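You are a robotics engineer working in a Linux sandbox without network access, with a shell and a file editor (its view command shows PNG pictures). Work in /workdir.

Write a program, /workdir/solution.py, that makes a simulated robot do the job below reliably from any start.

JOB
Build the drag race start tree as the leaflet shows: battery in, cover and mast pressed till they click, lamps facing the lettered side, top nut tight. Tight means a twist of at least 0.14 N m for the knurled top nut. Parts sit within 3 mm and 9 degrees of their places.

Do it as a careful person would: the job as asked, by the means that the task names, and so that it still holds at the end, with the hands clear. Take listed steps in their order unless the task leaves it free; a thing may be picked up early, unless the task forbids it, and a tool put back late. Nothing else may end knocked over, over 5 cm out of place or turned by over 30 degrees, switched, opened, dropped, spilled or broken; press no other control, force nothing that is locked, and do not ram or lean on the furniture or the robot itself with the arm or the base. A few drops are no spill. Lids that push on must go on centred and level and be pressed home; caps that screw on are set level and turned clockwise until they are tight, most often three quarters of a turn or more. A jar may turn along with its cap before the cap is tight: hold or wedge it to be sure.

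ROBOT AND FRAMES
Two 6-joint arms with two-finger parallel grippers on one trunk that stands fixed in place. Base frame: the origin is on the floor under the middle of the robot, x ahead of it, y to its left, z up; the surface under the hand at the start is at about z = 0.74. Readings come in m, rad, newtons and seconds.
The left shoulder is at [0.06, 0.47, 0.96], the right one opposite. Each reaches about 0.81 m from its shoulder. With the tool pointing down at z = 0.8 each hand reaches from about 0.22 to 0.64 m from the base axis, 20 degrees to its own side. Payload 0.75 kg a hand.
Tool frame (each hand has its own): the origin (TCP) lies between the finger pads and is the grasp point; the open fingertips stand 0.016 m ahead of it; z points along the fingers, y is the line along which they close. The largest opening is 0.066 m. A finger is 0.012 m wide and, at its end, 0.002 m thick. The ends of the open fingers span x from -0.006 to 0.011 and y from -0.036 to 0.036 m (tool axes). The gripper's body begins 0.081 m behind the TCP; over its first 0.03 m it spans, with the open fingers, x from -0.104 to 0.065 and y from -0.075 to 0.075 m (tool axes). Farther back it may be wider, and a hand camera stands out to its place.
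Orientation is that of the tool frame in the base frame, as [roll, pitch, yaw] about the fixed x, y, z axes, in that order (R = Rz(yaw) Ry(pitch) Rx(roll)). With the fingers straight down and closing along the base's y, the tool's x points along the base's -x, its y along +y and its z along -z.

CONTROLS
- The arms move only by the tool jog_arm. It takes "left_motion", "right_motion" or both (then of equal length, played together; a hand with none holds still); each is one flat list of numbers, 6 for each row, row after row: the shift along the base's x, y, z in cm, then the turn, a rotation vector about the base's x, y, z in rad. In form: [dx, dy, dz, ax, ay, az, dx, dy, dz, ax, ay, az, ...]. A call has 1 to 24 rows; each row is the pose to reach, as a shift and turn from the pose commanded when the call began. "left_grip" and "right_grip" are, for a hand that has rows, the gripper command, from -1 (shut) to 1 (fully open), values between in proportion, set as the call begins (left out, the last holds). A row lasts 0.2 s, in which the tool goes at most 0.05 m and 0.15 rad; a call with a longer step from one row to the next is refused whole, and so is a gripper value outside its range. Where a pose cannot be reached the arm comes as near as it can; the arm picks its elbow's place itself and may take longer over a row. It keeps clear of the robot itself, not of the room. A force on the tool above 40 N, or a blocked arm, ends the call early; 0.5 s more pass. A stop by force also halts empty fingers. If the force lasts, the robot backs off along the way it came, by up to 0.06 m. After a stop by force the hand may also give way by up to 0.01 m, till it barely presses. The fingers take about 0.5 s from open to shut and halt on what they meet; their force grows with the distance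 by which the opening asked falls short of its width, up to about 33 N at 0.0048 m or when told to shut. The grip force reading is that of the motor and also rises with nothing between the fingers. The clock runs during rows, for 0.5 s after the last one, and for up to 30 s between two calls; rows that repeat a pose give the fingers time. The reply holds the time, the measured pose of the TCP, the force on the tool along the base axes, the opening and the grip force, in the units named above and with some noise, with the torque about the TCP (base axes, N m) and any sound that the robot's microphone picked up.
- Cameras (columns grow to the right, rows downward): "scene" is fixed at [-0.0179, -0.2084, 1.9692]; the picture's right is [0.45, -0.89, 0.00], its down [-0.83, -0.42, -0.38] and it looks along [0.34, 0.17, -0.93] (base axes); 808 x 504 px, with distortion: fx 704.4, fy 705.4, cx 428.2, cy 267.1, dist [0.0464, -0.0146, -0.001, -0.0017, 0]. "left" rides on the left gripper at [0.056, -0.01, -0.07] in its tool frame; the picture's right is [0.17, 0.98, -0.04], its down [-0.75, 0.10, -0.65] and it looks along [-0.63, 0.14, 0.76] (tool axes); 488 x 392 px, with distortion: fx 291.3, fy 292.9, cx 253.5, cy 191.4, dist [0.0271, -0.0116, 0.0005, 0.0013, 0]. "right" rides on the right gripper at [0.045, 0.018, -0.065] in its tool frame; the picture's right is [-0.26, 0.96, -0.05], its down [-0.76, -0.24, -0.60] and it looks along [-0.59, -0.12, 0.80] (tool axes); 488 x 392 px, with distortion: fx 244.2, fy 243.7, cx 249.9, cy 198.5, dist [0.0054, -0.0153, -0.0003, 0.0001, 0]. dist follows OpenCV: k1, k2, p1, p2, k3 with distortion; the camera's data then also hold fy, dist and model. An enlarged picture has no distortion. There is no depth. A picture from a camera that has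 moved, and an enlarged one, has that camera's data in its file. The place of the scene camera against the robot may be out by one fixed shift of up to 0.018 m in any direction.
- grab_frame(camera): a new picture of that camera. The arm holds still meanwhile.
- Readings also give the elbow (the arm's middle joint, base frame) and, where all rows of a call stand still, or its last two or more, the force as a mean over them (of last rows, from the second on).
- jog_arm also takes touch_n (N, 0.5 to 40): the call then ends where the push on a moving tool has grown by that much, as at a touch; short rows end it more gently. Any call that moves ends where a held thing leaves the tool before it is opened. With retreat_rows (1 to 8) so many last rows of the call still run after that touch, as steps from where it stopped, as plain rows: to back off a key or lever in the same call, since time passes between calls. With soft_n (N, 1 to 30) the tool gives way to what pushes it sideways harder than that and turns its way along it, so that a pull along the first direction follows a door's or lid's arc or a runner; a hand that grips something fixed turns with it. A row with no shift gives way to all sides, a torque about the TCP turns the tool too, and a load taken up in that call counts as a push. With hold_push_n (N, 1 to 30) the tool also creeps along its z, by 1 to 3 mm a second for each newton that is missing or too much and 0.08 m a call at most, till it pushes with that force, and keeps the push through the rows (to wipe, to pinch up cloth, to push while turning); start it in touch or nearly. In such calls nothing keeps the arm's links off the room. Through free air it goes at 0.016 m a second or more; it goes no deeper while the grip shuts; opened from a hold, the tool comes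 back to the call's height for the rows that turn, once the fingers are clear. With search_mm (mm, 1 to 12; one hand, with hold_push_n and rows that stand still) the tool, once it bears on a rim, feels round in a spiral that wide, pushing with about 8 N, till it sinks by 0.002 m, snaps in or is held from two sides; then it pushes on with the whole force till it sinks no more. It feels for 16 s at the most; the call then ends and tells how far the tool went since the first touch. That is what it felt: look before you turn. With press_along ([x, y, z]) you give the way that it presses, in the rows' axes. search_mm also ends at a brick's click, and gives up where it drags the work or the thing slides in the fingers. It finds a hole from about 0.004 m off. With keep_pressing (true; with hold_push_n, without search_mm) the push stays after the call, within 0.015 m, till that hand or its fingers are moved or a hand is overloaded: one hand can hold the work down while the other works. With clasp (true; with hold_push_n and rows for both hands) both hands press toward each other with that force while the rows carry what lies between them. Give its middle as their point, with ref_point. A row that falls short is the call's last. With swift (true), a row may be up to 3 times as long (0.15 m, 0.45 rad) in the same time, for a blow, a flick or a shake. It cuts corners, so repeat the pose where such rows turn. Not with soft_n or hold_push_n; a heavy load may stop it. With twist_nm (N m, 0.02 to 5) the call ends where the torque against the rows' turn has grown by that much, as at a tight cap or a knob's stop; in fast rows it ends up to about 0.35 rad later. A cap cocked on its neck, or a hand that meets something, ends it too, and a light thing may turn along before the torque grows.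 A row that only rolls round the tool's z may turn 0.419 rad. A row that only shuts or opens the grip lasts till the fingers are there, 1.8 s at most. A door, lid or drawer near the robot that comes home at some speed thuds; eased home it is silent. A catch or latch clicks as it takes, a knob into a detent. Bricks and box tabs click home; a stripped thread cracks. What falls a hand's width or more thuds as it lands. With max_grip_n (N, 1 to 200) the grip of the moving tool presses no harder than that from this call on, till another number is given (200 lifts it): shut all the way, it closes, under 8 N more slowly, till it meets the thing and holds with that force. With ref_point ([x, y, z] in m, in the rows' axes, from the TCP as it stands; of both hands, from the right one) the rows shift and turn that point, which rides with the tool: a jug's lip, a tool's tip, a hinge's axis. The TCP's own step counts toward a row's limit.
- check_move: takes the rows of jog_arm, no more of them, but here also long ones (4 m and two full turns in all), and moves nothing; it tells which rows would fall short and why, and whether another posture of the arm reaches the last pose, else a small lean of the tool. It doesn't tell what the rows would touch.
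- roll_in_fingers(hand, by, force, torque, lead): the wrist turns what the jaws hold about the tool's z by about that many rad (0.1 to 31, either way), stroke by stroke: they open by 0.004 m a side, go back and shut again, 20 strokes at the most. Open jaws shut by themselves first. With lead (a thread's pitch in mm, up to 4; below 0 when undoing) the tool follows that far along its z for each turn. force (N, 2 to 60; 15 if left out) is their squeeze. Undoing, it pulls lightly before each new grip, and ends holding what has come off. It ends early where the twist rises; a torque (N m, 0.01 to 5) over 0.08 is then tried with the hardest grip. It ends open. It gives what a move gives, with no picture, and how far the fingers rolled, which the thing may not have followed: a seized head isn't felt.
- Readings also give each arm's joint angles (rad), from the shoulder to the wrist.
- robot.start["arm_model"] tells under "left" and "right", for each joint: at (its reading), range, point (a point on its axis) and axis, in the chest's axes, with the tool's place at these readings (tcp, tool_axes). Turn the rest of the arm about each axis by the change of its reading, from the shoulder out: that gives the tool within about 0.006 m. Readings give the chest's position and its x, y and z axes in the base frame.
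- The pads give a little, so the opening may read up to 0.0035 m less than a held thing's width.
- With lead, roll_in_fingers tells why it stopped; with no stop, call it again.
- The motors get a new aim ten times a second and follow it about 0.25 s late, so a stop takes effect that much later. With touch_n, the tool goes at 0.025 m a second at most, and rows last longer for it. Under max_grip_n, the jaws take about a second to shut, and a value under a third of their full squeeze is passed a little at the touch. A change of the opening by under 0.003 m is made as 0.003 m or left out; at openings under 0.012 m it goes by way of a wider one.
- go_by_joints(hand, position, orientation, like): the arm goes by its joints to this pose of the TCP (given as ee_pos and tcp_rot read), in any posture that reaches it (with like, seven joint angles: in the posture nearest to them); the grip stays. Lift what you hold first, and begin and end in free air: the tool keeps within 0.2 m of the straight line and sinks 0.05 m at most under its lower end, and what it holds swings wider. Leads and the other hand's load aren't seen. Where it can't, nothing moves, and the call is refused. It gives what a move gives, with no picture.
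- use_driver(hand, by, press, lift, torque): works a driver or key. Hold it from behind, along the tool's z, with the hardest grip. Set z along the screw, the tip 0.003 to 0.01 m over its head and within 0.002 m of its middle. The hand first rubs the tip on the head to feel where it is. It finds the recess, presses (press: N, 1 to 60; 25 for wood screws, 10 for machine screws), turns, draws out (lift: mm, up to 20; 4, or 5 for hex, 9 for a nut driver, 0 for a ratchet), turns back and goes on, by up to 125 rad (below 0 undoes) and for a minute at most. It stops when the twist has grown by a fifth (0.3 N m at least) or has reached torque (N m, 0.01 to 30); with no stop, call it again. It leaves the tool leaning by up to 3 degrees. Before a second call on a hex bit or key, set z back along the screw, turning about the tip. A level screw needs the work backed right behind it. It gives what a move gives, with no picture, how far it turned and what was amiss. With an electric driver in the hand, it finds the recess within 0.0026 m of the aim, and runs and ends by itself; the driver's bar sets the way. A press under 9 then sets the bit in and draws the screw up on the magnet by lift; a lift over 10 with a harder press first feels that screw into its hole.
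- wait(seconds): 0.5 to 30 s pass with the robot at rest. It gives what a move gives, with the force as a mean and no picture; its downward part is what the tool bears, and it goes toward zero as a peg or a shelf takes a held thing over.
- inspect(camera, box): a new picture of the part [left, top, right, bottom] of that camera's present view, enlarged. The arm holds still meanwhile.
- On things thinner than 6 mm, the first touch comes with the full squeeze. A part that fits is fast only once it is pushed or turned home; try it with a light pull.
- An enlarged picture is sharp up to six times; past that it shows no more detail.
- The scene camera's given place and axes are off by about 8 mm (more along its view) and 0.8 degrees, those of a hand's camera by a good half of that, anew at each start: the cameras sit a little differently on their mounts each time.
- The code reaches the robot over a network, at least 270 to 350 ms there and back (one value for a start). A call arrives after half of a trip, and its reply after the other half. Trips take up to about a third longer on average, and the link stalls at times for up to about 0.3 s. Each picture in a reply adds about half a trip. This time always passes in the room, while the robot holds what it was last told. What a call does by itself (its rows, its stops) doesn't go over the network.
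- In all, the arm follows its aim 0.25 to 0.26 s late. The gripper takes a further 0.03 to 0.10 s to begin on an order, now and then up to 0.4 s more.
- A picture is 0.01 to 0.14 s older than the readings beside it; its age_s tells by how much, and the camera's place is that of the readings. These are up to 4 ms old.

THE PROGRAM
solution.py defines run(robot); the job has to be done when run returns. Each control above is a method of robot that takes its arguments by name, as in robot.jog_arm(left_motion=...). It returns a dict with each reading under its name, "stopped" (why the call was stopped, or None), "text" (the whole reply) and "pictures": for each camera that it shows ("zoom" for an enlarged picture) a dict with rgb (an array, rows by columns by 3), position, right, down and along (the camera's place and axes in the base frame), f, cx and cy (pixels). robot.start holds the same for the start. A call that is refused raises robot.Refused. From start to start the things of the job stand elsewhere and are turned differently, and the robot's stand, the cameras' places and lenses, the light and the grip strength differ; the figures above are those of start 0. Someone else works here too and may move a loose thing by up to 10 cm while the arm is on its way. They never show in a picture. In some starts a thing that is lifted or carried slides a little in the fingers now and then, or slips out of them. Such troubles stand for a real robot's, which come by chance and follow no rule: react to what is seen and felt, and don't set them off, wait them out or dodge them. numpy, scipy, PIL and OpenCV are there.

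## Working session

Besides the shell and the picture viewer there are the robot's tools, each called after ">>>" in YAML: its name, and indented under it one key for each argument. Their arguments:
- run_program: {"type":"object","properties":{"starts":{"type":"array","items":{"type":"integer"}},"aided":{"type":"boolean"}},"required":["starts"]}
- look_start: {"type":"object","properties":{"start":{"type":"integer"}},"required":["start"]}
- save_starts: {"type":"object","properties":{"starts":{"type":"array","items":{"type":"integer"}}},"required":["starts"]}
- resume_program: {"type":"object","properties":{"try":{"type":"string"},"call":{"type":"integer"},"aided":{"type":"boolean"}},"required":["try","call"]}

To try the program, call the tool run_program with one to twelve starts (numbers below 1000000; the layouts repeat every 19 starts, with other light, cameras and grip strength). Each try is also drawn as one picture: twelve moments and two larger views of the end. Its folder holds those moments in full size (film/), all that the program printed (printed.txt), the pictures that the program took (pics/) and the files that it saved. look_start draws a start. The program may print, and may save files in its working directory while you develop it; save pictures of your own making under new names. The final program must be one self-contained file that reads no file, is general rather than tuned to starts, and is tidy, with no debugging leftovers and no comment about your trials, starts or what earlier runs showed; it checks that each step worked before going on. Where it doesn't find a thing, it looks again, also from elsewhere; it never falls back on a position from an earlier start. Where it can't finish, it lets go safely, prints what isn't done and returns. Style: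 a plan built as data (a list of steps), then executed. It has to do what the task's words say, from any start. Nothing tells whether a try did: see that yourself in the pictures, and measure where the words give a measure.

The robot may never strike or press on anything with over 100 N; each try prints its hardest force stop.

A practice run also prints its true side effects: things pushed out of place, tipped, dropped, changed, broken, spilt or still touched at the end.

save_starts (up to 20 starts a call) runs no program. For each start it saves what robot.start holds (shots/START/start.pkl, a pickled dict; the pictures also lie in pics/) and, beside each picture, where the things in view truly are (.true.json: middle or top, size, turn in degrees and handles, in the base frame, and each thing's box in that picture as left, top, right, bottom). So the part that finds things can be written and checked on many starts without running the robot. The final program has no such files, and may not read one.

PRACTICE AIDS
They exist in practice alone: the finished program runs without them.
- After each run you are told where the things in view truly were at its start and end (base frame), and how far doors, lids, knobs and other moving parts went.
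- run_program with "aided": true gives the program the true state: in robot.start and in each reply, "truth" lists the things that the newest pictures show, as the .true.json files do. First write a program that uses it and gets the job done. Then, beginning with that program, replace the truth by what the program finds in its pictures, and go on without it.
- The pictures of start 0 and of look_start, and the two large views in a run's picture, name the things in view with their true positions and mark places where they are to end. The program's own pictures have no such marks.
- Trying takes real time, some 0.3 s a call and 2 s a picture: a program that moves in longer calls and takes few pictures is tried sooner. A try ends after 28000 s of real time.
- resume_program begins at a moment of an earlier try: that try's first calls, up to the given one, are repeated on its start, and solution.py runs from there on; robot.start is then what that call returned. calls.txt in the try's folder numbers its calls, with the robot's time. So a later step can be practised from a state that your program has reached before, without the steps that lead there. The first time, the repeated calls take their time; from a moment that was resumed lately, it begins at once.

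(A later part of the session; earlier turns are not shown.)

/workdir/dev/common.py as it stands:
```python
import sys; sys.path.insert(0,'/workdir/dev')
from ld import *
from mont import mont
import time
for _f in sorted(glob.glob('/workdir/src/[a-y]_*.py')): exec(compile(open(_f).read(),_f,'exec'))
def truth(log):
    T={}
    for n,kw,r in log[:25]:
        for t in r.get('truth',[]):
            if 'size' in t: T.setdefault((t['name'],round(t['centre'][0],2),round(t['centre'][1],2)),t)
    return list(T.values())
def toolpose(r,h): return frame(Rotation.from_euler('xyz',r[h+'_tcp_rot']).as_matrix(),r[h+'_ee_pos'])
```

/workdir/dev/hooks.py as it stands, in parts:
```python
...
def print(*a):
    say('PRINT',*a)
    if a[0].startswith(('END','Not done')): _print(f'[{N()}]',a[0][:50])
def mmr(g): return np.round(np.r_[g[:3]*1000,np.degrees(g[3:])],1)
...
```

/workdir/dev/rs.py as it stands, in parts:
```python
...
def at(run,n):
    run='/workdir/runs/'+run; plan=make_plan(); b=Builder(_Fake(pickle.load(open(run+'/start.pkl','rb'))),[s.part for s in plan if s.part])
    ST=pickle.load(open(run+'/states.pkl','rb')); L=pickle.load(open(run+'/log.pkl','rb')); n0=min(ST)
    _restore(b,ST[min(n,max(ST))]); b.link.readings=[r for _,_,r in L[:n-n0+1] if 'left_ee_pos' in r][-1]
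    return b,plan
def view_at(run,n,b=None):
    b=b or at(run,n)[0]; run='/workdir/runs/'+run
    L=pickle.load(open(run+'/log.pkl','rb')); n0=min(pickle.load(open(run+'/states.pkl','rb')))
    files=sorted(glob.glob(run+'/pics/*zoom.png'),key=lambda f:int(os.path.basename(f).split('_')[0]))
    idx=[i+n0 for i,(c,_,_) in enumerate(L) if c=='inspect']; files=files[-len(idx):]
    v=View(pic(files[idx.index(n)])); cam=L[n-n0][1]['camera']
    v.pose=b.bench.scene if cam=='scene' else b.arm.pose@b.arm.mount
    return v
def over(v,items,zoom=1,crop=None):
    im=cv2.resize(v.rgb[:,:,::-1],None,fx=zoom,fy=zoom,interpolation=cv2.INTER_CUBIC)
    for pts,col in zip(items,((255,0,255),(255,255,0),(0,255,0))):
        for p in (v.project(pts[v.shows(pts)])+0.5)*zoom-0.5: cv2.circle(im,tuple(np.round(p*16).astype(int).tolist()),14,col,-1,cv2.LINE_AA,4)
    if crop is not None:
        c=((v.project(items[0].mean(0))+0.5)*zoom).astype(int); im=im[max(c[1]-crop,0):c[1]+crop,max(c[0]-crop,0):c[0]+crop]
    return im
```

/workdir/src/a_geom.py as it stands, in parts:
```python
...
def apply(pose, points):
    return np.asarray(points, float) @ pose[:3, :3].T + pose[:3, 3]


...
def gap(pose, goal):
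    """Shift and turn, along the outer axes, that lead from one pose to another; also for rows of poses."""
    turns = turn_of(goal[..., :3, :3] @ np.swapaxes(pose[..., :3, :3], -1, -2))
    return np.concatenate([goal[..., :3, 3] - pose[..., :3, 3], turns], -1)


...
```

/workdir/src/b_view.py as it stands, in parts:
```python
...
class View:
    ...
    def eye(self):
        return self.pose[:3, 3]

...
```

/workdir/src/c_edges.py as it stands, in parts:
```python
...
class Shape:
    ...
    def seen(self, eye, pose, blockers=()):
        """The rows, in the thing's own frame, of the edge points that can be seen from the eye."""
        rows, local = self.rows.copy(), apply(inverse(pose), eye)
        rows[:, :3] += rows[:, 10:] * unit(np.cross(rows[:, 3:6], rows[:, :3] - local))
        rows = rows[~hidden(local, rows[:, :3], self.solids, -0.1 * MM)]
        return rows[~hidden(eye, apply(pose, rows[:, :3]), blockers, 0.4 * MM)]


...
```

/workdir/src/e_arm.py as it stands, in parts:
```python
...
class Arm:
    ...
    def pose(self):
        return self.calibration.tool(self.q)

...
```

View /workdir/tmp/m.png

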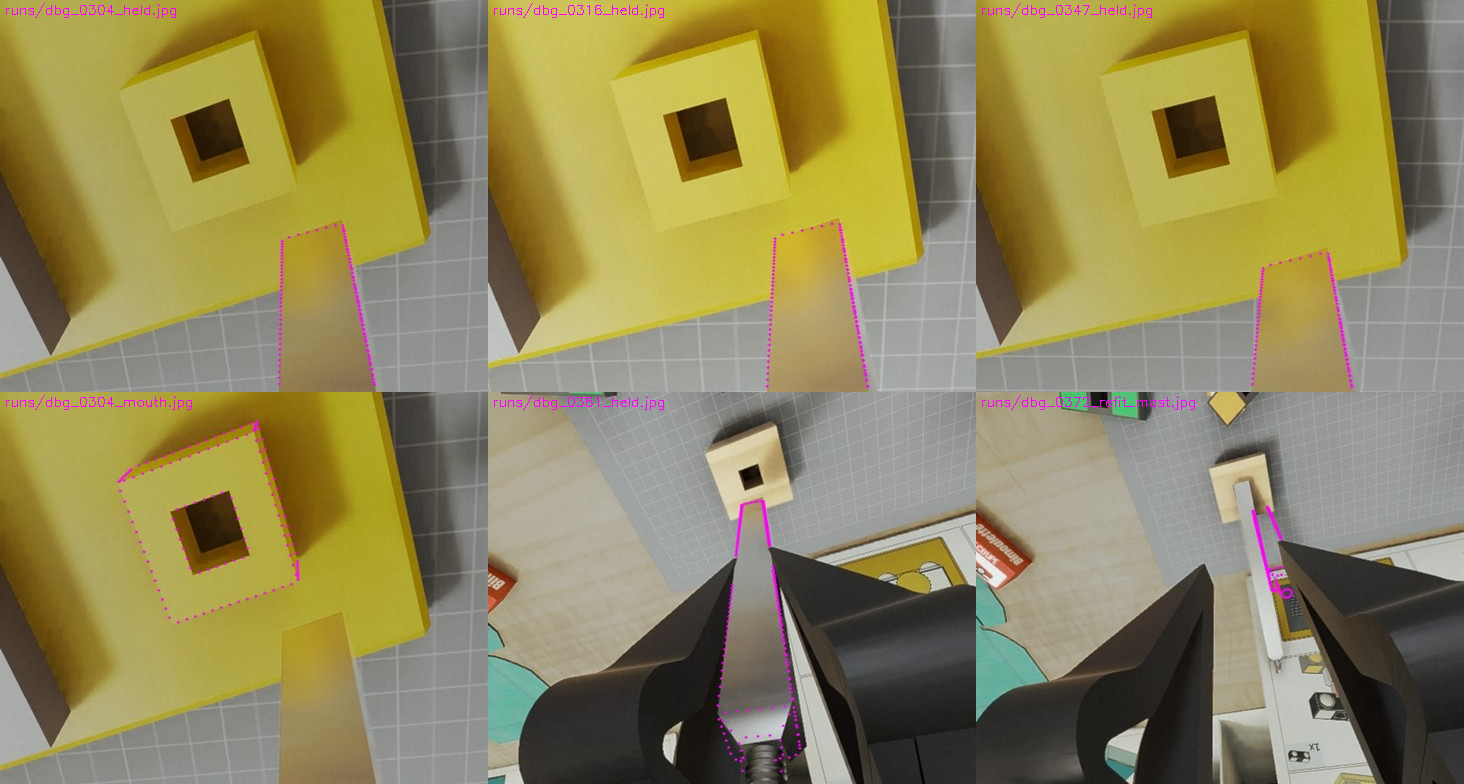

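```bash
cd /workdir && cat src/c_edges.py src/d_shapes.py
```

```text
# ---------------------------------------------------------------- edge models and their fit to pictures

class Shape:
    """The edges by which a thing is recognised and the convex solids that hide them; built in mm."""

    def __init__(self, spacing=1.5):
        self.spacing = spacing
        self.rows = np.zeros((0, 11))
        self.solids = []

    def line(self, start, end, dark=(0, 0, 0), weight=1.0, radius=0.0):
        """A straight edge; dark points to its darker side. With a radius: the outline of a cylinder."""
        start, end = np.array(start, float), np.array(end, float)
        count = max(1, int(norm(end - start) / self.spacing))
        points = start + np.outer((np.arange(count) + 0.75) / (count + 0.5), end - start)
        rest = np.r_[unit(end - start), dark, weight, radius * MM]
        self.rows = np.vstack([self.rows, np.c_[points * MM, np.tile(rest, (count, 1))]])

    def loop(self, corners, inside=0, weight=1.0):
        """A closed outline whose inside is darker (-1), brighter (1) or either (0)."""
        for start, end in zip(corners, np.roll(corners, -1, 0)):
            self.line(start, end, inside * unit((start + end) / 2 - corners.mean(0)), weight)

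    def solid(self, *outlines):
        planes = ConvexHull(np.vstack(outlines) * MM).equations
        self.solids.append(np.unique(planes.round(7), axis=0))

    def prism(self, lower, upper, weights=(1.0, 1.0, 1.0)):
        """A solid between two outlines, with weights for its lower, rising and upper edges."""
        self.solid(lower, upper)
        self.loop(lower, weight=weights[0])
        self.loop(upper, weight=weights[2])
        for start, end in zip(lower, upper):
            self.line(start, end, weight=weights[1])
        self.rows = self.rows[self.rows[:, 9] > 0]

    def placed(self, pose=np.eye(4), scale=1.0):
        other = Shape()
        axes = pose[:3, :3].T
        other.rows = np.c_[apply(pose, self.rows[:, :3] * scale), self.rows[:, 3:6] @ axes,
                           self.rows[:, 6:9] @ axes, self.rows[:, 9], self.rows[:, 10] * scale]
        for planes in self.solids:
            normals = planes[:, :3] @ axes
            other.solids.append(np.c_[normals, planes[:, 3] * scale - normals @ pose[:3, 3]])
        return other

    def __add__(self, other):
        both = Shape()
        both.rows, both.solids = np.vstack([self.rows, other.rows]), self.solids + other.solids
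        return both

    def seen(self, eye, pose, blockers=()):
        """The rows, in the thing's own frame, of the edge points that can be seen from the eye."""
        rows, local = self.rows.copy(), apply(inverse(pose), eye)
        rows[:, :3] += rows[:, 10:] * unit(np.cross(rows[:, 3:6], rows[:, :3] - local))
        rows = rows[~hidden(local, rows[:, :3], self.solids, -0.1 * MM)]
        return rows[~hidden(eye, apply(pose, rows[:, :3]), blockers, 0.4 * MM)]


def rectangle(half_x, half_y, z, x=0.0, y=0.0):
    return np.array([[x + a * half_x, y + b * half_y, z] for a, b in ((-1, -1), (1, -1), (1, 1), (-1, 1))], float)


def circle(radius, z, sides=24):
    angles = np.arange(sides) * 2 * np.pi / sides
    return np.c_[radius * np.cos(angles), radius * np.sin(angles), np.full(sides, float(z))]


def hidden(eye, points, solids, margin):
    """Which points lie behind or in one of the solids, grown by the margin."""
    behind = np.zeros(len(points), bool)
    for planes in solids:
        rate = (points - eye) @ planes[:, :3].T
        cut = (margin - planes[:, :3] @ eye - planes[:, 3]) / np.where(np.abs(rate) < 1e-12, 1e-12, rate)
        enter = np.where(rate <= -1e-12, cut, 0.0).max(1, initial=0.0)
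        behind |= enter < np.where(rate > -1e-12, cut, 1.0).min(1, initial=1.0)
    return behind


def outline(view, rows, pose):
    """Pixels of edge points, their normals toward the brighter side, and whether that side is known."""
    pixels = view.project(apply(pose, rows[:, :3]))
    along = view.project(apply(pose, rows[:, :3] + 0.1 * MM * rows[:, 3:6])) - pixels
    normals = unit(along)[:, ::-1] * (1, -1)
    dark = ((view.project(apply(pose, rows[:, :3] + 0.1 * MM * rows[:, 6:9])) - pixels) * normals).sum(1)
    return pixels, np.where(dark[:, None] > 0, -normals, normals), rows[:, 6:9].any(1)


def without_grid(view, density):
    """The picture with thin bright lines taken out, on a scale that lifts the dark tones."""
    size = int(np.clip(2 * round(0.45 * density + 0.3) + 1, 3, 9))
    if ("plain", size) not in view.cache:
        opened = cv2.morphologyEx(cv2.GaussianBlur(view.rgb, (0, 0), 0.7), cv2.MORPH_OPEN,
                                  cv2.getStructuringElement(cv2.MORPH_ELLIPSE if size > 3 else cv2.MORPH_RECT, (size, size)))
        view.cache["plain", size] = np.log(opened.astype(np.float32) + 120)
    return view.cache["plain", size]


def edge_maps(view, density, slack):
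    """For 16 signed and 8 unsigned directions, how near (within about slack mm) a matching edge is."""
    factor = min(1.0, round(1.3 / (slack * density), 2))
    if ("edges", factor) not in view.cache:
        image = cv2.resize(without_grid(view, density), None, fx=factor, fy=factor, interpolation=cv2.INTER_AREA)
        gx, gy = cv2.Scharr(image, -1, 1, 0, scale=1 / 16), cv2.Scharr(image, -1, 0, 1, scale=1 / 16)
        size = np.sqrt((gx * gx + gy * gy).mean(2))
        angle = 0.5 * np.arctan2(2 * (gx * gy).sum(2), (gx * gx - gy * gy).sum(2))
        normal = np.dstack([np.cos(angle), np.sin(angle)])
        light = image.max(2)
        angle += np.pi * (cv2.Scharr(light, -1, 1, 0) * normal[..., 0] + cv2.Scharr(light, -1, 0, 1) * normal[..., 1] < 0)
        here = np.indices(size.shape, np.float32)[::-1].transpose(1, 2, 0)
        crest = size >= 0.95 * np.maximum(sample(size, here + normal), sample(size, here - normal))
        strength = crest * np.clip(np.log(np.maximum(size, 1e-6) / 0.012) / np.log(7), 0, 1)
        maps = np.zeros((24,) + size.shape, np.uint8)
        for k in range(16):
            match = (240 * strength * np.clip(2 - np.abs(wrap(angle - k * np.pi / 8)) / 0.24, 0, 1)).astype(np.uint8)
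            near = cv2.dilate(match, np.ones((3, 3), np.uint8))
            maps[k] = match // 6 + near // 2 + cv2.dilate(near, np.ones((3, 3), np.uint8)) // 3
        maps[16:] = np.maximum(maps[:8], maps[8:16])
        maps[:, [0, -1]] = maps[:, :, [0, -1]] = 0
        view.cache["edges", factor] = maps
    return view.cache["edges", factor], factor


def map_index(normals, signed):
    step = np.round(np.arctan2(normals[:, 1], normals[:, 0]) / (np.pi / 8)).astype(int)
    return np.where(signed, step % 16, 16 + step % 8)


def thinned(rows, count):
    """So many rows, drawn evenly by their weight."""
    total = np.cumsum(rows[:, 9])
    return rows[np.searchsorted(total, (np.arange(count) + 0.5) / count * total[-1])]


def matches(view, shape, pose, offsets, slack, blockers=(), count=120):
    """How well the picture bears out the thing at the pose moved by each offset, from 0 to 1."""
    rows = shape.seen(view.eye, pose, blockers)
    rows = rows[view.shows(apply(pose, rows[:, :3]))]
    if len(rows) < 8:
        return np.zeros(len(offsets))
    rows = thinned(rows, count)
    points = apply(pose, rows[:, :3])
    density = 1.25 ** round(np.log(view.pixels_per_mm(points.mean(0))) / np.log(1.25))
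    maps, factor = edge_maps(view, density, slack)
    pixels = ((view.project(points + offsets[:, None]) + 0.5) * factor).astype(int)
    pixels = np.clip(pixels, 0, np.array(maps.shape[:0:-1]) - 1)
    return maps[map_index(*outline(view, rows, pose)[1:]), pixels[..., 1], pixels[..., 0]].mean(1) / 240


def lattice(reach, step, first=(1, 0, 0), second=(0, 1, 0)):
    ticks = np.arange(-round(reach / step), round(reach / step) + 1) * step
    return (ticks[:, None, None] * np.array(first) + ticks[None, :, None] * np.array(second)).reshape(-1, 3)


def seek(view, shape, pose, reach, swing, plane=np.eye(3), blockers=()):
    """The best match among shifts along the plane's first two axes and turns about its third."""
    middle = apply(pose, shape.rows[:, :3].mean(0))
    size = norm(np.cross(apply(pose, shape.rows[:, :3]) - middle, plane[:, 2])).max()
    for slack in (1.6, 0.7):
        offsets = lattice(reach, slack * MM, plane[:, 0], plane[:, 1])
        step = 1.5 * slack * MM / size
        found = []
        for angle in np.arange(-round(swing / step), round(swing / step) + 1) * step:
            turned = shift(*middle) @ frame(turn(plane[:, 2] * angle)) @ shift(*-middle) @ pose
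            scores = matches(view, shape, turned, offsets, slack, blockers) - 0.5 * norm(offsets) - 0.02 * abs(angle)
            found.append((scores.max(), offsets[scores.argmax()], turned))
        _, offset, turned = max(found, key=lambda entry: entry[0])
        pose, middle = shift(*offset) @ turned, middle + offset
        reach, swing = min(reach, 2.1 * MM), min(swing, step)
    return pose


def sweep(view, shape, rest, low, high, period):
    """Poses in a rectangle of an overhead view at which a thing resting so may lie, the likeliest first."""
    maps, factor = edge_maps(view, 2.0, 1.6)
    middle = apply(rest, shape.rows[:, :3]).mean(0)
    size = norm((apply(rest, shape.rows[:, :3]) - middle)[:, :2]).max()
    step = MM / (view.pixels_per_mm(middle) * factor)
    half = int(np.clip(0.07 * view.eye[2], 0.025, 0.05) / step)
    windows = sliding_window_view(np.pad(maps, ((0, 0), (2 * half,) * 2, (2 * half,) * 2)), (2 * half + 1,) * 2, (1, 2))
    found = []
    for x, y in product(*(np.arange(a + half * step, b + half * step, 2 * half * step) for a, b in zip(low, high))):
        for yaw in np.arange(0, period, 3.5 * MM / size):
            pose = upright((x, y, 0), yaw) @ rest
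            rows = shape.seen(view.eye, pose)
            pixels, normals, signed = outline(view, thinned(rows, 80), pose)
            pixels = np.clip(((pixels + 0.5) * factor).astype(int) + half, 0, np.array(windows.shape[2:0:-1]) - 1)
            scores = windows[map_index(normals, signed), pixels[:, 1], pixels[:, 0]].sum(0, np.int32)
            for _ in range(2):
                i, j = np.unravel_index(scores.argmax(), scores.shape)
                found.append((scores[i, j], shift((half - i) * step, (half - j) * step) @ pose))
                scores[max(i - 12, 0):i + 12, max(j - 12, 0):j + 12] = 0
    return [pose for _, pose in sorted(found, key=lambda entry: -entry[0])]


def edge_offsets(view, image, pixels, normals, signed, reach):
    """How far along its normal each point's edge lies in the picture, and how distinct it is."""
    ticks = np.arange(-np.ceil(reach) - 2, np.ceil(reach) + 2.1, 0.5)
    sideways = normals[:, ::-1] * (1, -1)
    lines = pixels[:, None] + ticks[:, None] * normals[:, None]
    profile = sum(sample(image, lines + k * sideways[:, None], cv2.INTER_CUBIC) for k in (-2, -1, 0, 1, 2)) / 5
    rise = profile[:, 4:] - profile[:, :-4]
    size = np.sqrt((rise * rise).mean(2))
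    size[signed[:, None] & (profile[:, 4:].max(2) < profile[:, :-4].max(2))] = 0
    inner, ticks = size[:, 1:-1], ticks[3:-3]
    peak = (inner >= size[:, :-2]) & (inner > size[:, 2:])
    merit = peak * np.sqrt(np.clip(inner - 0.006, 0, 0.12)) / (1 + (1.6 * ticks / reach) ** 2)
    each, best = np.arange(len(size)), merit.argmax(1)
    before, top, after = (size[each, best + k] for k in range(3))
    fine = 0.25 * (after - before) / np.maximum(2 * top - before - after, 1e-9)
    return ticks[best] + np.clip(fine, -0.3, 0.3), (merit[each, best] > 0) * np.clip((top - 0.008) / 0.03, 0, 1)


@dataclass
class Fit:
    pose: np.ndarray
    scale: float
    share: float      # of the edge points in view that the picture bears out
    count: float      # of the edge points in view


def merit(found):
    return found.count * (found.share - 0.35)


def fit(sights, shape, pose, loose, axes=np.eye(3), prior=None, reaches=(1.5, 1.0, 0.6, 0.4, 0.3)):
    """Refine a pose on (view, blockers) pairs, with one shape for all or a list of one for each.

    Loose is the prior's spread along the axes, about them, and in scale.
    """
    prior = pose if prior is None else prior
    shapes = shape if isinstance(shape, list) else [shape] * len(sights)
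    middle = shapes[0].rows[:, :3].mean(0)
    basis = np.kron(np.eye(2), axes)
    scale, share, count = 1.0, 0.0, 0.0
    for reach in reaches:
        firmness = np.diag(1 / np.square(loose))
        pull = firmness @ np.r_[gap(pose @ shift(*middle), prior @ shift(*middle)) @ basis, 1 - scale]
        hits = count = 0.0
        for (view, blockers), shape in zip(sights, shapes):
            rows = shape.placed(scale=scale).seen(view.eye, pose, blockers)
            rows = rows[view.shows(apply(pose, rows[:, :3]), 5)]
            if len(rows) < 4:
                continue
            points = apply(pose, rows[:, :3])
            density = view.pixels_per_mm(points.mean(0))
            pixels, normals, signed = outline(view, rows, pose)
            span = max(reach * density, 1.5)
            miss, distinct = edge_offsets(view, without_grid(view, density), pixels, normals, signed, span)
            arms = points - apply(pose, middle)
            moves = [a + 0 * arms for a in axes.T] + [np.cross(a, arms) for a in axes.T] + [points - pose[:3, 3]]
            slope = np.stack([((view.project(points + 1e-5 * m) - pixels) * normals).sum(1) for m in moves], 1) / 1e-5
            weight = rows[:, 9] * distinct / (1 + (miss / (0.5 * span)) ** 2) ** 2
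            firmness += slope.T * weight @ slope
            pull += slope.T @ (weight * miss)
            hits += (rows[:, 9] * distinct * (np.abs(miss) < max(0.3 * density, 1.0))).sum()
            count += rows[:, 9].sum()
        step = np.linalg.solve(firmness, pull)
        pose = nudged(pose @ shift(*middle), basis @ step[:6]) @ shift(*-middle)
        scale, share = scale * (1 + step[6]), hits / max(count, 1.0)
    return Fit(pose, scale, share, count)


def best_fit(sights, shape, starts, loose, axes=np.eye(3), prior=None):
    """The best fit from several starts and from small hops round it, since parallel edges can mislead a single one."""
    middle = shift(*shape.rows[:, :3].mean(0))
    sizes = np.repeat([1.6 * MM, 0.06], 3)
    hops = np.diag(sizes)[loose[:6] > 0.6 * sizes] @ np.kron(np.eye(2), axes).T
    best = fit(sights, shape, starts[0], loose, axes, prior)
    for stage in range(4):
        if stage:
            starts = [nudged(best.pose @ middle, hop) @ inverse(middle) for hop in np.vstack([hops, -hops])]
        rival = max((fit(sights, shape, start, loose, axes, prior) for start in starts), key=merit)
        if rival.share > best.share + 0.03:
            best = rival
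        elif stage:
            break
    return best


FIXED = 1e-6
ON_TABLE = (0.01, 0.01, FIXED, FIXED, FIXED, 0.2, FIXED)
LEANING = (5 * MM, 5 * MM, 2 * MM, 0.15, 0.15, 0.15, FIXED)
WIDE_REACHES = (3, 2, 1.5, 1, 0.7, 0.5)


# ---------------------------------------------------------------- the kit's parts, in mm at nominal size
# In each part's frame z is up from its underside and -y is the front, as it sits on the finished tree.

PLATE_TOP, SOCKET_TOP, SOCKET_X, BAY_TOP, BAY_X = 17.8, 37.8, -28.0, 22.6, 42.05
POD_HEIGHT, MAST_SHOULDER, MAST_NECK, MAST_TOP = 21.0, 143.3, 145.9, 158.6
BLOCK_TOP, BLOCK_FLOOR = 27.9, 5.0


def base_shape():
    shape = Shape(2.0)
    shape.prism(rectangle(70.2, 40.1, 2), rectangle(70.2, 40.1, PLATE_TOP - 2), (0.2, 0, 0.4))
    shape.prism(rectangle(70.2, 40.1, PLATE_TOP - 2), rectangle(68.2, 38.1, PLATE_TOP), (0, 0, 0.3))
    shape.prism(*(rectangle(14.05, 14.05, z, SOCKET_X) for z in (PLATE_TOP, SOCKET_TOP)), (0.3, 0.5, 0.7))
    shape.loop(rectangle(6.2, 6.2, SOCKET_TOP, SOCKET_X), -1, 2)
    for half_x, half_y, inside in ((16.3, 27.3, -1), (13.9, 24.9, 1)):
        shape.loop(rectangle(half_x, half_y, BAY_TOP, BAY_X))
        shape.loop(rectangle(half_x, half_y, PLATE_TOP, BAY_X), inside)
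    for side in (-1, 1):
        shape.solid(*(rectangle(1.2, 27.3, z, BAY_X + side * 15.1) for z in (PLATE_TOP - 1, BAY_TOP)))
        shape.solid(*(rectangle(16.3, 1.2, z, BAY_X, side * 26.1) for z in (PLATE_TOP - 1, BAY_TOP)))
    return shape


def battery_shape():
    shape = Shape()
    shape.prism(rectangle(13.3, 22.9, 1.7, y=1.4), rectangle(13.3, 22.9, 15.7, y=1.4), (0.5, 0, 0.7))
    shape.prism(rectangle(13.3, 22.9, 15.7, y=1.4), rectangle(11.6, 21.2, 17.4, y=1.4), (0, 0, 0.7))
    for side in (-1, 1):
        shape.line((-11.6, -10.4, 8.7 + side * 8.7), (11.6, -10.4, 8.7 + side * 8.7), (0, 1, 0), 2)
        shape.line((side * 13.3, -10.4, 1.7), (side * 13.3, -10.4, 15.7), (0, 1, 0))
    return shape


def cover_shape():
    shape = Shape()
    shape.prism(rectangle(19.7, 30.7, 0), rectangle(19.7, 30.7, 22.9), (0.6, 1, 1))
    for vent in range(-3, 4):
        shape.loop(rectangle(12.1, 0.7, 23.1, y=4.0 * vent), -1, 0.6)
    return shape


def mast_shape():
    shape = Shape(2.0)
    shape.prism(rectangle(6, 6, 0), rectangle(6, 6, MAST_SHOULDER))
    shape.prism(rectangle(6, 6, MAST_SHOULDER), rectangle(3.2, 3.2, MAST_NECK), (0, 1, 1))
    shape.solid(circle(2.2, MAST_NECK), circle(2.2, MAST_TOP))
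    shape.loop(circle(2.2, MAST_TOP, 12))
    for side in (-1, 1):
        shape.line((0, 0, MAST_NECK), (0, 0, MAST_TOP), radius=side * 2.85)
    return shape


def block_shape():
    shape = Shape(2.0)
    shape.prism(rectangle(22, 22, 0), rectangle(22, 22, BLOCK_TOP))
    return shape


def pod_shape():
    shape = Shape()
    shape.prism(rectangle(29.1, 11.05, 0), rectangle(29.1, 11.05, 20.9), (0.3, 0.5, 0.6))
    shape.loop(rectangle(6.3, 6.3, 20.9), -1, 0.6)
    for side in (-1, 1):
        shape.loop(rectangle(9.15, 9.65, POD_HEIGHT, side * 18.5), 1, 1.5)
        foot, rim, *dome = (circle(radius, -11.05 - proud, 16)[:, [0, 2, 1]] + (side * 18.5, 0, 10.45)
                            for radius, proud in ((9, -1), (9, 2), (7.2, 2), (5, 5), (1.5, 6.6)))
        shape.loop(rim, 0, 1)
        shape.solid(foot, rim)
        shape.solid(*(ring[::2] for ring in dome))
        centre = np.array([side * 18.5, -9.95, 10.45])
        for way in circle(0.01, 0, 32):
            shape.line(centre, centre + way, radius=8.1)
    return shape


def nut_shape():
    shape = Shape()
    shape.prism(circle(13.45, 0, 48), circle(13.45, 16, 48), (0.8, 0, 1))
    for side in (-1, 1):
        shape.line((0, 0, 3), (0, 0, 15), weight=0.4, radius=side * 13.55)
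    return shape


def finger_shape(width):
    """The outlines of the fingertips as the hand's own camera sees them, in the tool frame."""
    shape = Shape()
    for side in (-1, 1):
        corners = np.array([[-1.0, -0.1, 14.3], [7.8, -0.1, 14.5], [8.5, 0.8, 16.2],
                            [-11.5, 2.85, -15], [13.1, 2.9, -15], [14.8, 14.6, -15]])
        corners = (corners + (0, width / MM / 2, 0)) * (1, side, 1)
        shape.solid(corners, corners[[2, 5]] + corners[[0, 3]] - corners[[1, 4]])
        for start, end, weight in ((0, 1, 3), (0, 3, 1), (2, 5, 1)):
            shape.line(corners[start], corners[end], unit(corners.mean(0) - corners[[start, end]].mean(0)), weight)
    return shape


def finger_solids(width):
    """The fingers at full length, as they hide things from a camera."""
    shape = Shape()
    for side in (-1, 1):
        shape.solid(*(rectangle(half_x, half_y, z, x, side * (width / MM / 2 + y))
                      for half_x, half_y, z, x, y in ((5, 0.6, 15.5, 3.5, 0.5), (26, 14, -55, 0, 19))))
    return shape


def hand_spheres(width):
    """Centres and radii of spheres that cover the fingers, the gripper's body, its camera and the wrist."""
    spheres = []
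    for z, half, radius in ((14.5, 5, 1.5), (10, 6.5, 2), (4, 8, 3), (-4, 10.5, 4.5), (-14, 13.5, 6.5),
                            (-27, 17, 9), (-43, 22, 11), (-62, 25, 14)):
        for side, across in product((-1, 1), (-1, 0, 1)):
            spheres.append((2.5 + 0.05 * z + across * (half - radius), side * (width / MM / 2 + radius + 0.05 * (14.5 - z)), z, radius))
    spheres += [(x, y, -96, 19) for x in (-12, 5, 22) for y in np.linspace(-62, 62, 8)]
    spheres += [(x, y, -124, 30) for x in (-45, -65, -85) for y in (-6, 6)]
    spheres += [(52, y, z, 20) for y in (-12, 12) for z in (-74, -96)]
    spheres += [(0, 0, z, 40) for z in (-125, -150, -175, -200)]
    return np.array(spheres) * MM


@dataclass(frozen=True, eq=False)
class Kind:
    """What is known of one sort of part; lengths in mm."""
    shape: Shape
    boxes: tuple            # (low, high) corners of the boxes that cover it
    period: float           # the turn about z after which it is the same again
    grips: tuple = ()       # (direction of closing about z, width, point for the fingertips, most tilt in degrees, cost)
    paint: tuple = ()       # points on its coloured surfaces


QUARTER = np.pi / 2
BASE = Kind(base_shape(), (((-70, -40, 0), (70, 40, PLATE_TOP)), ((-42, -14, 0), (-14, 14, SOCKET_TOP)),
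                           ((26, -27, 0), (58, 27, BAY_TOP))), 4 * QUARTER,
            ((0, 28.1, (SOCKET_X, 0, 25), 45, 0), (QUARTER, 28.1, (SOCKET_X + 4, 0, 25), 45, 2)),
            tuple(product((-55, 0, 15), (-28, 0, 28), (PLATE_TOP,))))
BATTERY = Kind(battery_shape(), (((-13.3, -24.3, 0), (13.3, 24.3, 17.4)),), 4 * QUARTER,
               ((0, 26.6, (0, 0, 8.7), 180, 0), (QUARTER, 48.6, (0, 0, 8.7), 180, 6)),
               tuple(product((-10, 10), (-7, 0, 20), (0, 17.4))) + tuple(product((-13.3, 13.3), (-5, 8, 20), (9,))))
COVER = Kind(cover_shape(), (((-19.7, -30.7, 0), (19.7, 30.7, 23)),), 2 * QUARTER,
             ((0, 39.4, (0, 0, 11.5), 180, 0), (QUARTER, 61.4, (0, 0, 11.5), 180, 8)))
MAST = Kind(mast_shape(), (((-6, -6, 0), (6, 6, MAST_NECK)), ((-3, -3, 0), (3, 3, MAST_TOP))), QUARTER,
            tuple((way, 12, (0, 0, height), 60, cost) for way in (0, QUARTER) for height, cost in ((85, 0), (120, 1))))
BLOCK = Kind(block_shape(), (((-22, -22, 0), (22, 22, BLOCK_TOP)),), QUARTER)
POD = Kind(pod_shape(), (((-29.1, -11.05, 0), (29.1, 11.05, POD_HEIGHT)), ((-27, -18, 2), (-10, 0, 19)),
                         ((10, -18, 2), (27, 0, 19))), 4 * QUARTER,
           ((QUARTER, 22.1, (0, 0, 11), 15, 0), (QUARTER, 22.1, (0, 0, 15.5), 45, 3), (0, 58.2, (0, 0, 10.5), 180, 2)),
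           tuple(product((-23, -14, 14, 23), (-5, 5), (POD_HEIGHT,))) + tuple(product((-21, -16, 16, 21), (-16,), (6, 15))))
NUT = Kind(nut_shape(), (((-13.5, -13.5, 0), (13.5, 13.5, 20)),), 0.01,
           tuple((way, 27, (0, 0, 4.5), 180, 0) for way in np.arange(6) * np.pi / 6),
           tuple(product((-7, 7), (-7, 7), (0, 19))))

TINTS = {"red": (0.81, -0.3, -0.51), "green": (-0.66, 0.75, -0.09), "amber": (0.52, 0.28, -0.8),
         "blue": (-0.6, -0.18, 0.78), "white": (0, 0, 0)}
```

```bash
cd /workdir && cat dev/rs.py; dev/tq 026_start200 237 282 | grep -v learn; dev/tq 026_start203 187 236 | grep -v learn;
```

```text
# offline: restore the builder's state at a call of a run
exec(open('/workdir/dev/common.py').read()); _src=open('/workdir/dev/hooks.py').read(); exec(_src[:_src.index('class _Rec')]); exec(_src[_src.index('def mmr'):_src.index('def draw')])
class _Fake:
    def __init__(s,st): s.start=st
def at(run,n):
    run='/workdir/runs/'+run; plan=make_plan(); b=Builder(_Fake(pickle.load(open(run+'/start.pkl','rb'))),[s.part for s in plan if s.part])
    ST=pickle.load(open(run+'/states.pkl','rb')); L=pickle.load(open(run+'/log.pkl','rb')); n0=min(ST)
    _restore(b,ST[min(n,max(ST))]); b.link.readings=[r for _,_,r in L[:n-n0+1] if 'left_ee_pos' in r][-1]
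    return b,plan
def view_at(run,n,b=None):
    b=b or at(run,n)[0]; run='/workdir/runs/'+run
    L=pickle.load(open(run+'/log.pkl','rb')); n0=min(pickle.load(open(run+'/states.pkl','rb')))
    files=sorted(glob.glob(run+'/pics/*zoom.png'),key=lambda f:int(os.path.basename(f).split('_')[0]))
    idx=[i+n0 for i,(c,_,_) in enumerate(L) if c=='inspect']; files=files[-len(idx):]
    v=View(pic(files[idx.index(n)])); cam=L[n-n0][1]['camera']
    v.pose=b.bench.scene if cam=='scene' else b.arm.pose@b.arm.mount
    return v
def over(v,items,zoom=1,crop=None):
    im=cv2.resize(v.rgb[:,:,::-1],None,fx=zoom,fy=zoom,interpolation=cv2.INTER_CUBIC)
    for pts,col in zip(items,((255,0,255),(255,255,0),(0,255,0))):
        for p in (v.project(pts[v.shows(pts)])+0.5)*zoom-0.5: cv2.circle(im,tuple(np.round(p*16).astype(int).tolist()),14,col,-1,cv2.LINE_AA,4)
    if crop is not None:
        c=((v.project(items[0].mean(0))+0.5)*zoom).astype(int); im=im[max(c[1]-crop,0):c[1]+crop,max(c[0]-crop,0):c[0]+crop]
    return im
[237] ===== press the mast in till it clicks t=576
[237] SEARCH
[237] PICK mast right w12 tilt15 cost2.9
[240] refit mast True 0.78/242 [0.5 0.1 0. -0. 0. 0.]
[243] home_in 2 calls [0.5 -0.3 0.6 -0.1 0.3 0.1]
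[245] gripped w 11.4 26.5
[251] held mast 0.91/324 0.91/325 [2.4 0.6 -0.9 -0.4 1.1 0.1]
[251] refit base True 0.88/679 [-0.2 -0.4 0. 0. -0. 0.]
[251] mouth 0.96/218 [-0. -0. 0.1]
[259] home_in 7 calls [-0. 0.3 -0.4 -0. -0.1 0.]
[260] lower [-0.6 0.3 12.7 -0.1 0.1 -0.3] F [0.7 0.9 2.] w 11.4
[261] lower [-1.2 -0.1 8. -0.1 0. -0.6] F [0.9 1.1 2.9] w 11.4
[262] lower [-0.2 0.6 2.8 -0. -0. -0.7] F [0.5 0.3 4.7] w 11.4
[263] lower [0.8 2.4 2.6 0.3 -0.3 -0.6] F [2.6 2. 9.5] w 11.5
[264] press 6 [0.8 2.4 2.6 0.3 -0.3 -0.6] F [2.3 3.1 10.3] w 11.4
[269] refit base True 0.87/615 [0. 0.1 -0. 0. -0. -0.1]
[269] SEAT mast 0.80/492 [0.3 -0. -0.3 0.2 -0.2 -0.1]
[269] PRESSHOME
[271] refit base True 0.83/434 [-0.1 0.2 -0. -0. 0. -0.]
[274] home_in 2 calls [0.3 0.7 0.6 0.1 -0.2 -0.1]
[277] press 10 [1. 0.9 153.6] F [3.8 5.2 15.2] w 4.5
[278] press 16 [0.8 0.7 152.7] F [4.6 6.8 20.9] w 4.5
[279] !jog_arm: None | heard: snap
[279] press 22 [-0.4 1. 151.1] F [5.8 7.5 26.6] w 4.5
[282] ===== slide on lamp pod 1 (red) t=685
[282] SEARCH
[282] PICK red pod left w22 tilt0 cost4.6
[187] ===== press the mast in till it clicks t=476
[187] SEARCH
[187] PICK mast right w12 tilt0 cost0.7
[189] refit mast True 0.90/241 [0.5 -0.3 -0. -0. -0. -0.1]
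[193] home_in 3 calls [-0.2 -0.8 -1.1 -0.2 0.1 0.2]
[196] gripped w 10.1 32.9
[200] held mast 0.91/309 0.91/309 [-0.2 -0.3 0.8 0.2 -0.5 0.1]
[200] refit base True 0.80/340 [0.3 0. 0. 0. 0. 0.4]
[200] mouth 0.92/207 [0. -0. 0.1]
[203] home_in 2 calls [-0.3 -0. 0.8 0.1 -0.1 0.1]
[204] lower [2. 3.5 19.2 0.9 -0.8 0.1] F [3.3 3.3 12.6] w 10.1
[205] WIGGLE [1.4 2.8 18.3 0.8 -0.8 0.3] F [-1.3 -2. 7.6] w 10.1
[206] WIGGLE [0.7 1.1 18.2 0.9 -0.8 0.3] F [4.5 5.6 11.1] w 10.1
[211] held mast 0.85/318 0.88/313 [2.4 0.4 0.5 -0.2 1.5 0.1]
[211] refit base True 0.83/339 [-0. -0. 0. 0. 0. -0.]
[211] mouth 0.95/205 [0. -0. 0.]
[214] home_in 2 calls [0.2 -0.1 -0.4 -0.1 0. -0.3]
[215] lower [1.5 0.6 10.9 -0.2 -0.1 -0.3] F [1.8 0.3 3.2] w 10.1
[216] lower [1.2 0.3 0.9 -0.2 -0.1 -0.3] F [0.4 -0.5 3.3] w 10.1
[217] lower [1.6 0.7 0.9 -0.1 -0.1 -0.3] F [0.6 -0.2 7.] w 10.1
[218] press 6 [1.4 0.5 0.8 -0.1 -0.2 -0.3] F [-0.1 -1.9 9.3] w 10.1
[223] refit base True 0.73/267 [-0.1 -0.1 -0. -0. 0. 0.1]
[223] SEAT mast 0.85/488 [-0.5 -0.4 -0.3 -0.3 0.4 -0.2]
[223] PRESSHOME
[225] refit base True 0.78/206 [0. 0.2 0. -0. 0. -0.1]
[229] home_in 3 calls [-0. 0.3 -0.6 0.1 0. -0.1]
[232] press 10 [1. 0.9 138.8] F [1.5 0.7 13.7] w 3.8
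[233] !jog_arm: None | heard: snap
[233] press 16 [1.2 0.5 138.2] F [0.5 0.5 18.8] w 3.8
[236] ===== slide on lamp pod 1 (red) t=588
[236] SEARCH
[236] PICK red pod right w22 tilt0 cost1.1
```

```bash
cd /workdir && cat > dev/t33.py <<'E'
exec(open('/workdir/dev/rs.py').read())
ims=[]
for run,n in (('026_start201',304),('026_start200',251),('026_start203',200)):
    b0,_=at(run,n-1); b,_=at(run,n); arm=b.arm; m=b.bench.held
    print(run,'mount',mmr(gap(np.eye(4),arm.mount))[:3], 'load', mmr(gap(b0.arm.load,arm.load)))
    for k in (n-1,n):
        v=view_at(run,k,b)
        items=[apply(p,m.shape.seen(v.eye,p)[:,:3]) for p in (arm.pose@arm.load,arm.pose@b0.arm.load)]
        ims.append(over(v,items if k<n else [],1))
cv2.imwrite('/workdir/tmp/m.png',np.vstack([np.hstack(ims[0::2]),np.hstack(ims[1::2])]))
E
OMP_NUM_THREADS=1 python3 dev/t33.py
```

```text
026_start201 mount [ 55.5  10.1 -77.4] load [-3.4 -1.1  1.1  0.2 -1.2  4.5]
026_start200 mount [ 56.2  13.7 -58.9] load [ 2.4  0.6 -0.9 -0.4  1.1  0.1]
026_start203 mount [ 48.4  19.7 -72.4] load [-0.2 -0.3  0.8  0.2 -0.5  0.1]
```

View /workdir/tmp/m.png

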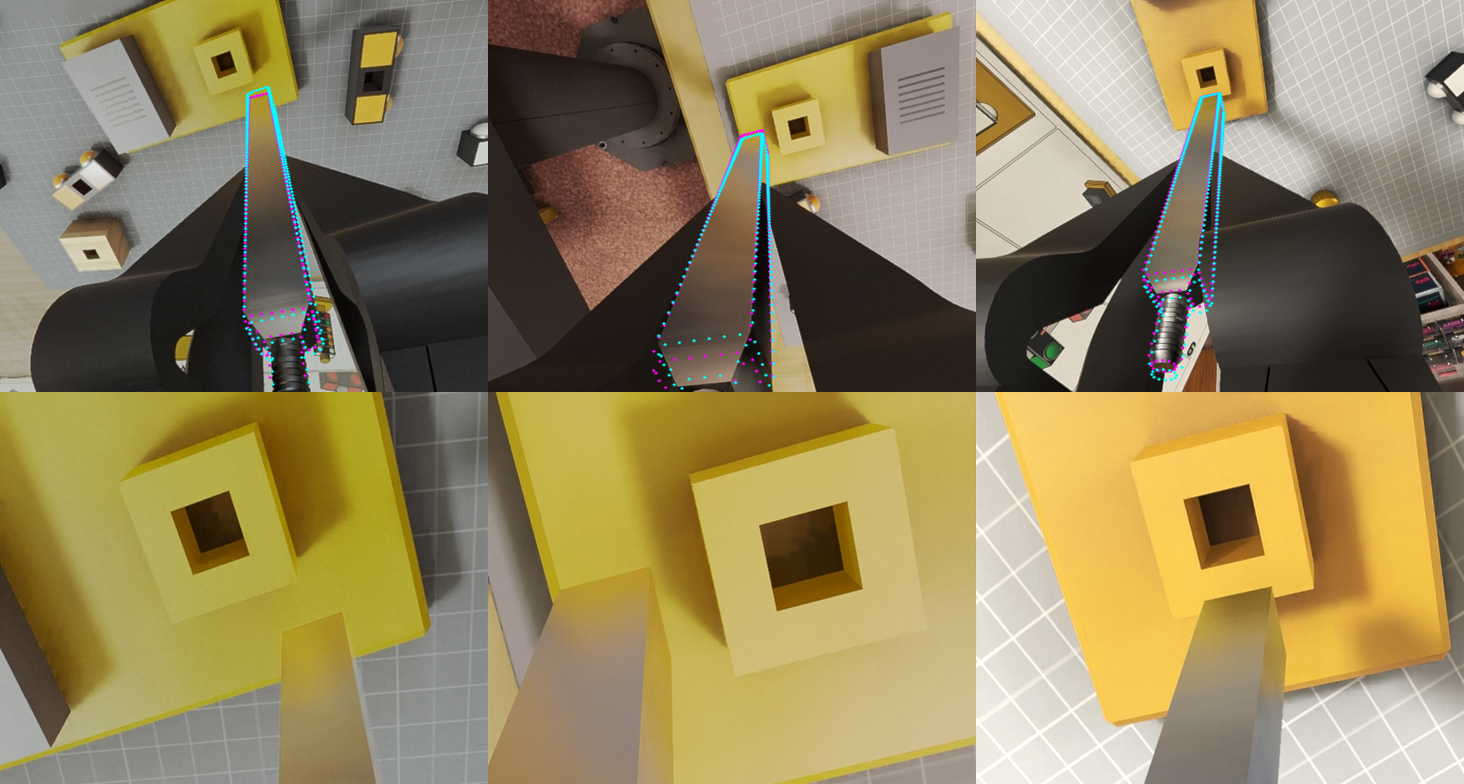

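```bash
cd /workdir && dev/tq 026_start200 98 199 | grep -v -e learn -e SEARCH -e "refit base" -e home_in; echo ....; dev/tq 026_start202 42 113 | grep -v -e learn -e SEARCH -e "refit base" -e home_in; echo ....;  dev/tq 026_start201 204 254 | grep -v -e learn -e SEARCH -e "refit base" -e home_in
```

```text
[98] ===== lay the battery in its bay t=230
[98] PICK battery left w26 tilt0 cost4.9
[105] refit battery True 0.90/165 [-0.1 0. -0. 0. 0. 0.1]
[110] gripped w 26.5 25.8
[111] SETDOWN battery [-104.3 -172.7 0. 0. 0. 52.9]
[113] held battery 0.88/147 0.88/147 [-0.5 0.1 0.1 -0.1 -0.9 -0.3]
[120] refit battery True 0.89/165 [0.6 -0.1 -0. 0. 0. -0.1]
[120] PICK battery right w26 tilt0 cost2.1
[127] refit battery True 0.78/188 [-0.1 0.3 -0. -0. 0. -0.2]
[136] gripped w 26.5 25.6
[140] held battery 0.85/303 0.85/302 [0.4 -0. 0.1 -0.4 0.3 0.3]
[140] mouth 0.87/415 [-0. -0. 0.1]
[148] lower [0.7 0.9 5.9 0.2 -0.2 -0.3] F [1.7 1.3 9.2] w 26.5
[149] WIGGLE [0.1 0.4 5.3 0.1 0. -0.3] F [-6.7 -7. 5.7] w 26.5
[150] WIGGLE [0.2 1. 5.3 0.2 -0. -0.4] F [-5.8 -6.5 6.8] w 26.5
[155] held battery 0.83/304 0.78/303 [0.1 0. 3.4 0.1 0.1 0.1]
[155] mouth 0.85/444 [-0.1 -0. 0.2]
[160] lower [-0.3 0.1 5.3 0. 0.1 -0.1] F [-2.9 -3.8 8.1] w 26.5
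[161] WIGGLE [0.2 -1.8 3. -0. 0.2 -0.2] F [-8.8 -9.6 2.2] w 26.5
[162] WIGGLE [0.1 -1.8 1.9 -0. 0.1 -0.5] F [-5.3 -4.4 5.3] w 26.5
[163] lower [0.4 -2.1 1.9 -0.1 0.1 -0.4] F [-4.4 -4.5 7.7] w 26.5
[164] press 6 [0.2 -2.3 1.3 -0.1 0.1 -0.4] F [8.3 8.9 9.4] w 26.5
[169] SEAT battery 0.73/347 [-0.8 -1.8 3.1 1.3 -0.2 0.]
[169] PRINT lay the battery in its bay: the battery does not sit in its place
[172] PICK battery right w26 tilt0 cost2.1
[174] refit battery True 0.70/168 [0.1 0.1 -0. -0. -0. -0.5]
[179] gripped w 26.5 26.1
[183] held battery 0.85/302 0.85/300 [-1.3 -0. 1.5 -0.4 -1.2 0.]
[183] mouth 0.84/446 [-0. -0. 0.2]
[191] lower [0.8 1.6 4.9 0.2 -0.4 -0.1] F [3.9 2.6 8.3] w 26.5
[192] WIGGLE [-0.4 -1.5 0.6 -0.3 0. -0.2] F [6.2 6.4 5.] w 26.5
[193] lower [-0.4 -1. -0. -0.1 0. -0.3] F [4.5 3.2 7.1] w 26.5
[194] press 6 [0. -0.6 0.2 0. -0.1 -0.3] F [-8.6 -7.3 9.7] w 26.5
[199] SEAT battery 0.75/345 [-0.5 -0.6 1.6 1.4 -0.1 -0.5]
[199] ===== press the cover on till it clicks t=488
[199] PICK cover right w39 tilt0 cost1.4
....
[42] ===== bring the base within reach t=109
[42] ===== lay the battery in its bay t=109
[42] PICK battery right w26 tilt0 cost1.3
[44] refit battery True 0.85/188 [-0.1 -0. 0. 0. 0. -0.1]
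[51] gripped w 26.2 33.2
[56] held battery 0.76/322 0.78/322 [0.4 -0.1 0.3 -0.2 0.2 0.2]
[56] mouth 0.90/433 [0. -0. 0.]
[64] lower [-0.3 1.2 1.6 -0.2 0. 0.] F [-0.2 -2.8 14.5] w 26.2
[65] lower [0.5 1.6 1.6 -0.1 -0.2 0.] F [-2.8 -2.9 23.5] w 26.2
[66] press 6 [0.3 1.5 1.7 0. -0.4 0.] F [-2.3 -1.2 13.3] w 26.2
[71] SEAT battery 0.78/377 [0.7 3.3 3. 6.5 -0.7 0.3]
[71] PRINT lay the battery in its bay: the battery does not sit in its place
[74] PICK battery right w26 tilt0 cost1.6
[76] refit battery True 0.69/188 0.69/188 [-0. 0.1 0. -0. 0. 0.1]
[80] gripped w 26.6 33.2
[84] held battery 0.82/297 0.82/297 [-0.1 -0.5 -0.3 1.6 0.9 -0.4]
[84] mouth 0.81/433 [-0. -0. 0.]
[89] lower [0.1 0.3 4.2 0.3 -0.3 0.1] F [-6. -4.5 19.] w 26.2
[90] WIGGLE [0.6 0.3 4.6 0.2 -0.4 0.2] F [-1.1 1.1 9.3] w 26.2
[91] WIGGLE [0.6 -0.2 2.7 0.1 -0.3 0.2] F [1.5 0.8 0.7] w 26.2
[96] held battery 0.83/323 0.82/323 [0. 0.5 -0.5 -2.2 0.7 0.6]
[96] mouth 0.82/444 [-0. -0. 0.1]
[106] lower [-0.5 0.1 1.3 0. -0. -0.4] F [-3. -2. 11.4] w 26.2
[107] lower [0.3 0.4 -0.5 0.1 -0.2 -0.4] F [-1.8 -1.5 17.3] w 26.2
[108] press 6 [-0.2 0.5 -0.5 0.1 -0.1 -0.3] F [0. 1.6 10.8] w 26.2
[113] SEAT battery 0.77/377 [-0.1 -0.3 1.6 -1.4 0.1 -0.4]
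[113] ===== press the cover on till it clicks t=277
[113] PICK cover right w39 tilt0 cost1.2
....
[204] ===== lay the battery in its bay t=528
[204] PICK battery left w26 tilt15 cost7.4
[207] refit battery True 0.85/167 [0.1 0.3 -0. 0. -0. -0.]
[212] gripped w 26.6 30.6
[213] SETDOWN battery [79. -131.7 0. 0. 0. 2.3]
[215] held battery 0.83/140 0.83/140 [-0.7 0.3 0.3 0. -0.4 -0.6]
[222] refit battery True 0.84/159 [-0.6 -0.4 -0. 0. -0. -0.3]
[222] PICK battery right w26 tilt15 cost3.4
[229] refit battery True 0.90/165 [-0. -0.2 -0. 0. -0. -0.]
[234] gripped w 26.6 30.7
[239] held battery 0.77/300 0.77/300 [0. -0.1 -0.2 -0.1 -0. -0.4]
[239] mouth 0.87/450 [-0. -0. -0.2]
[246] lower [0.6 0.3 2.9 -0. 0.1 -0.2] F [0. -0.8 6.7] w 26.6
[247] WIGGLE [0.5 0.2 1.8 -0. 0.1 -0.2] F [0.2 0.3 6.7] w 26.6
[248] lower [0.3 -0. 1.3 -0. 0.1 -0.3] F [3.7 3.3 10.] w 26.6
[249] press 6 [0.4 -0.2 0.4 -0.1 -0. -0.4] F [-3.6 -2.7 7.8] w 26.6
[254] SEAT battery 0.81/331 [0.5 -0.5 0.2 -1.1 -0.4 -0.5]
[254] ===== press the cover on till it clicks t=654
[254] PICK cover right w39 tilt0 cost1.0
```

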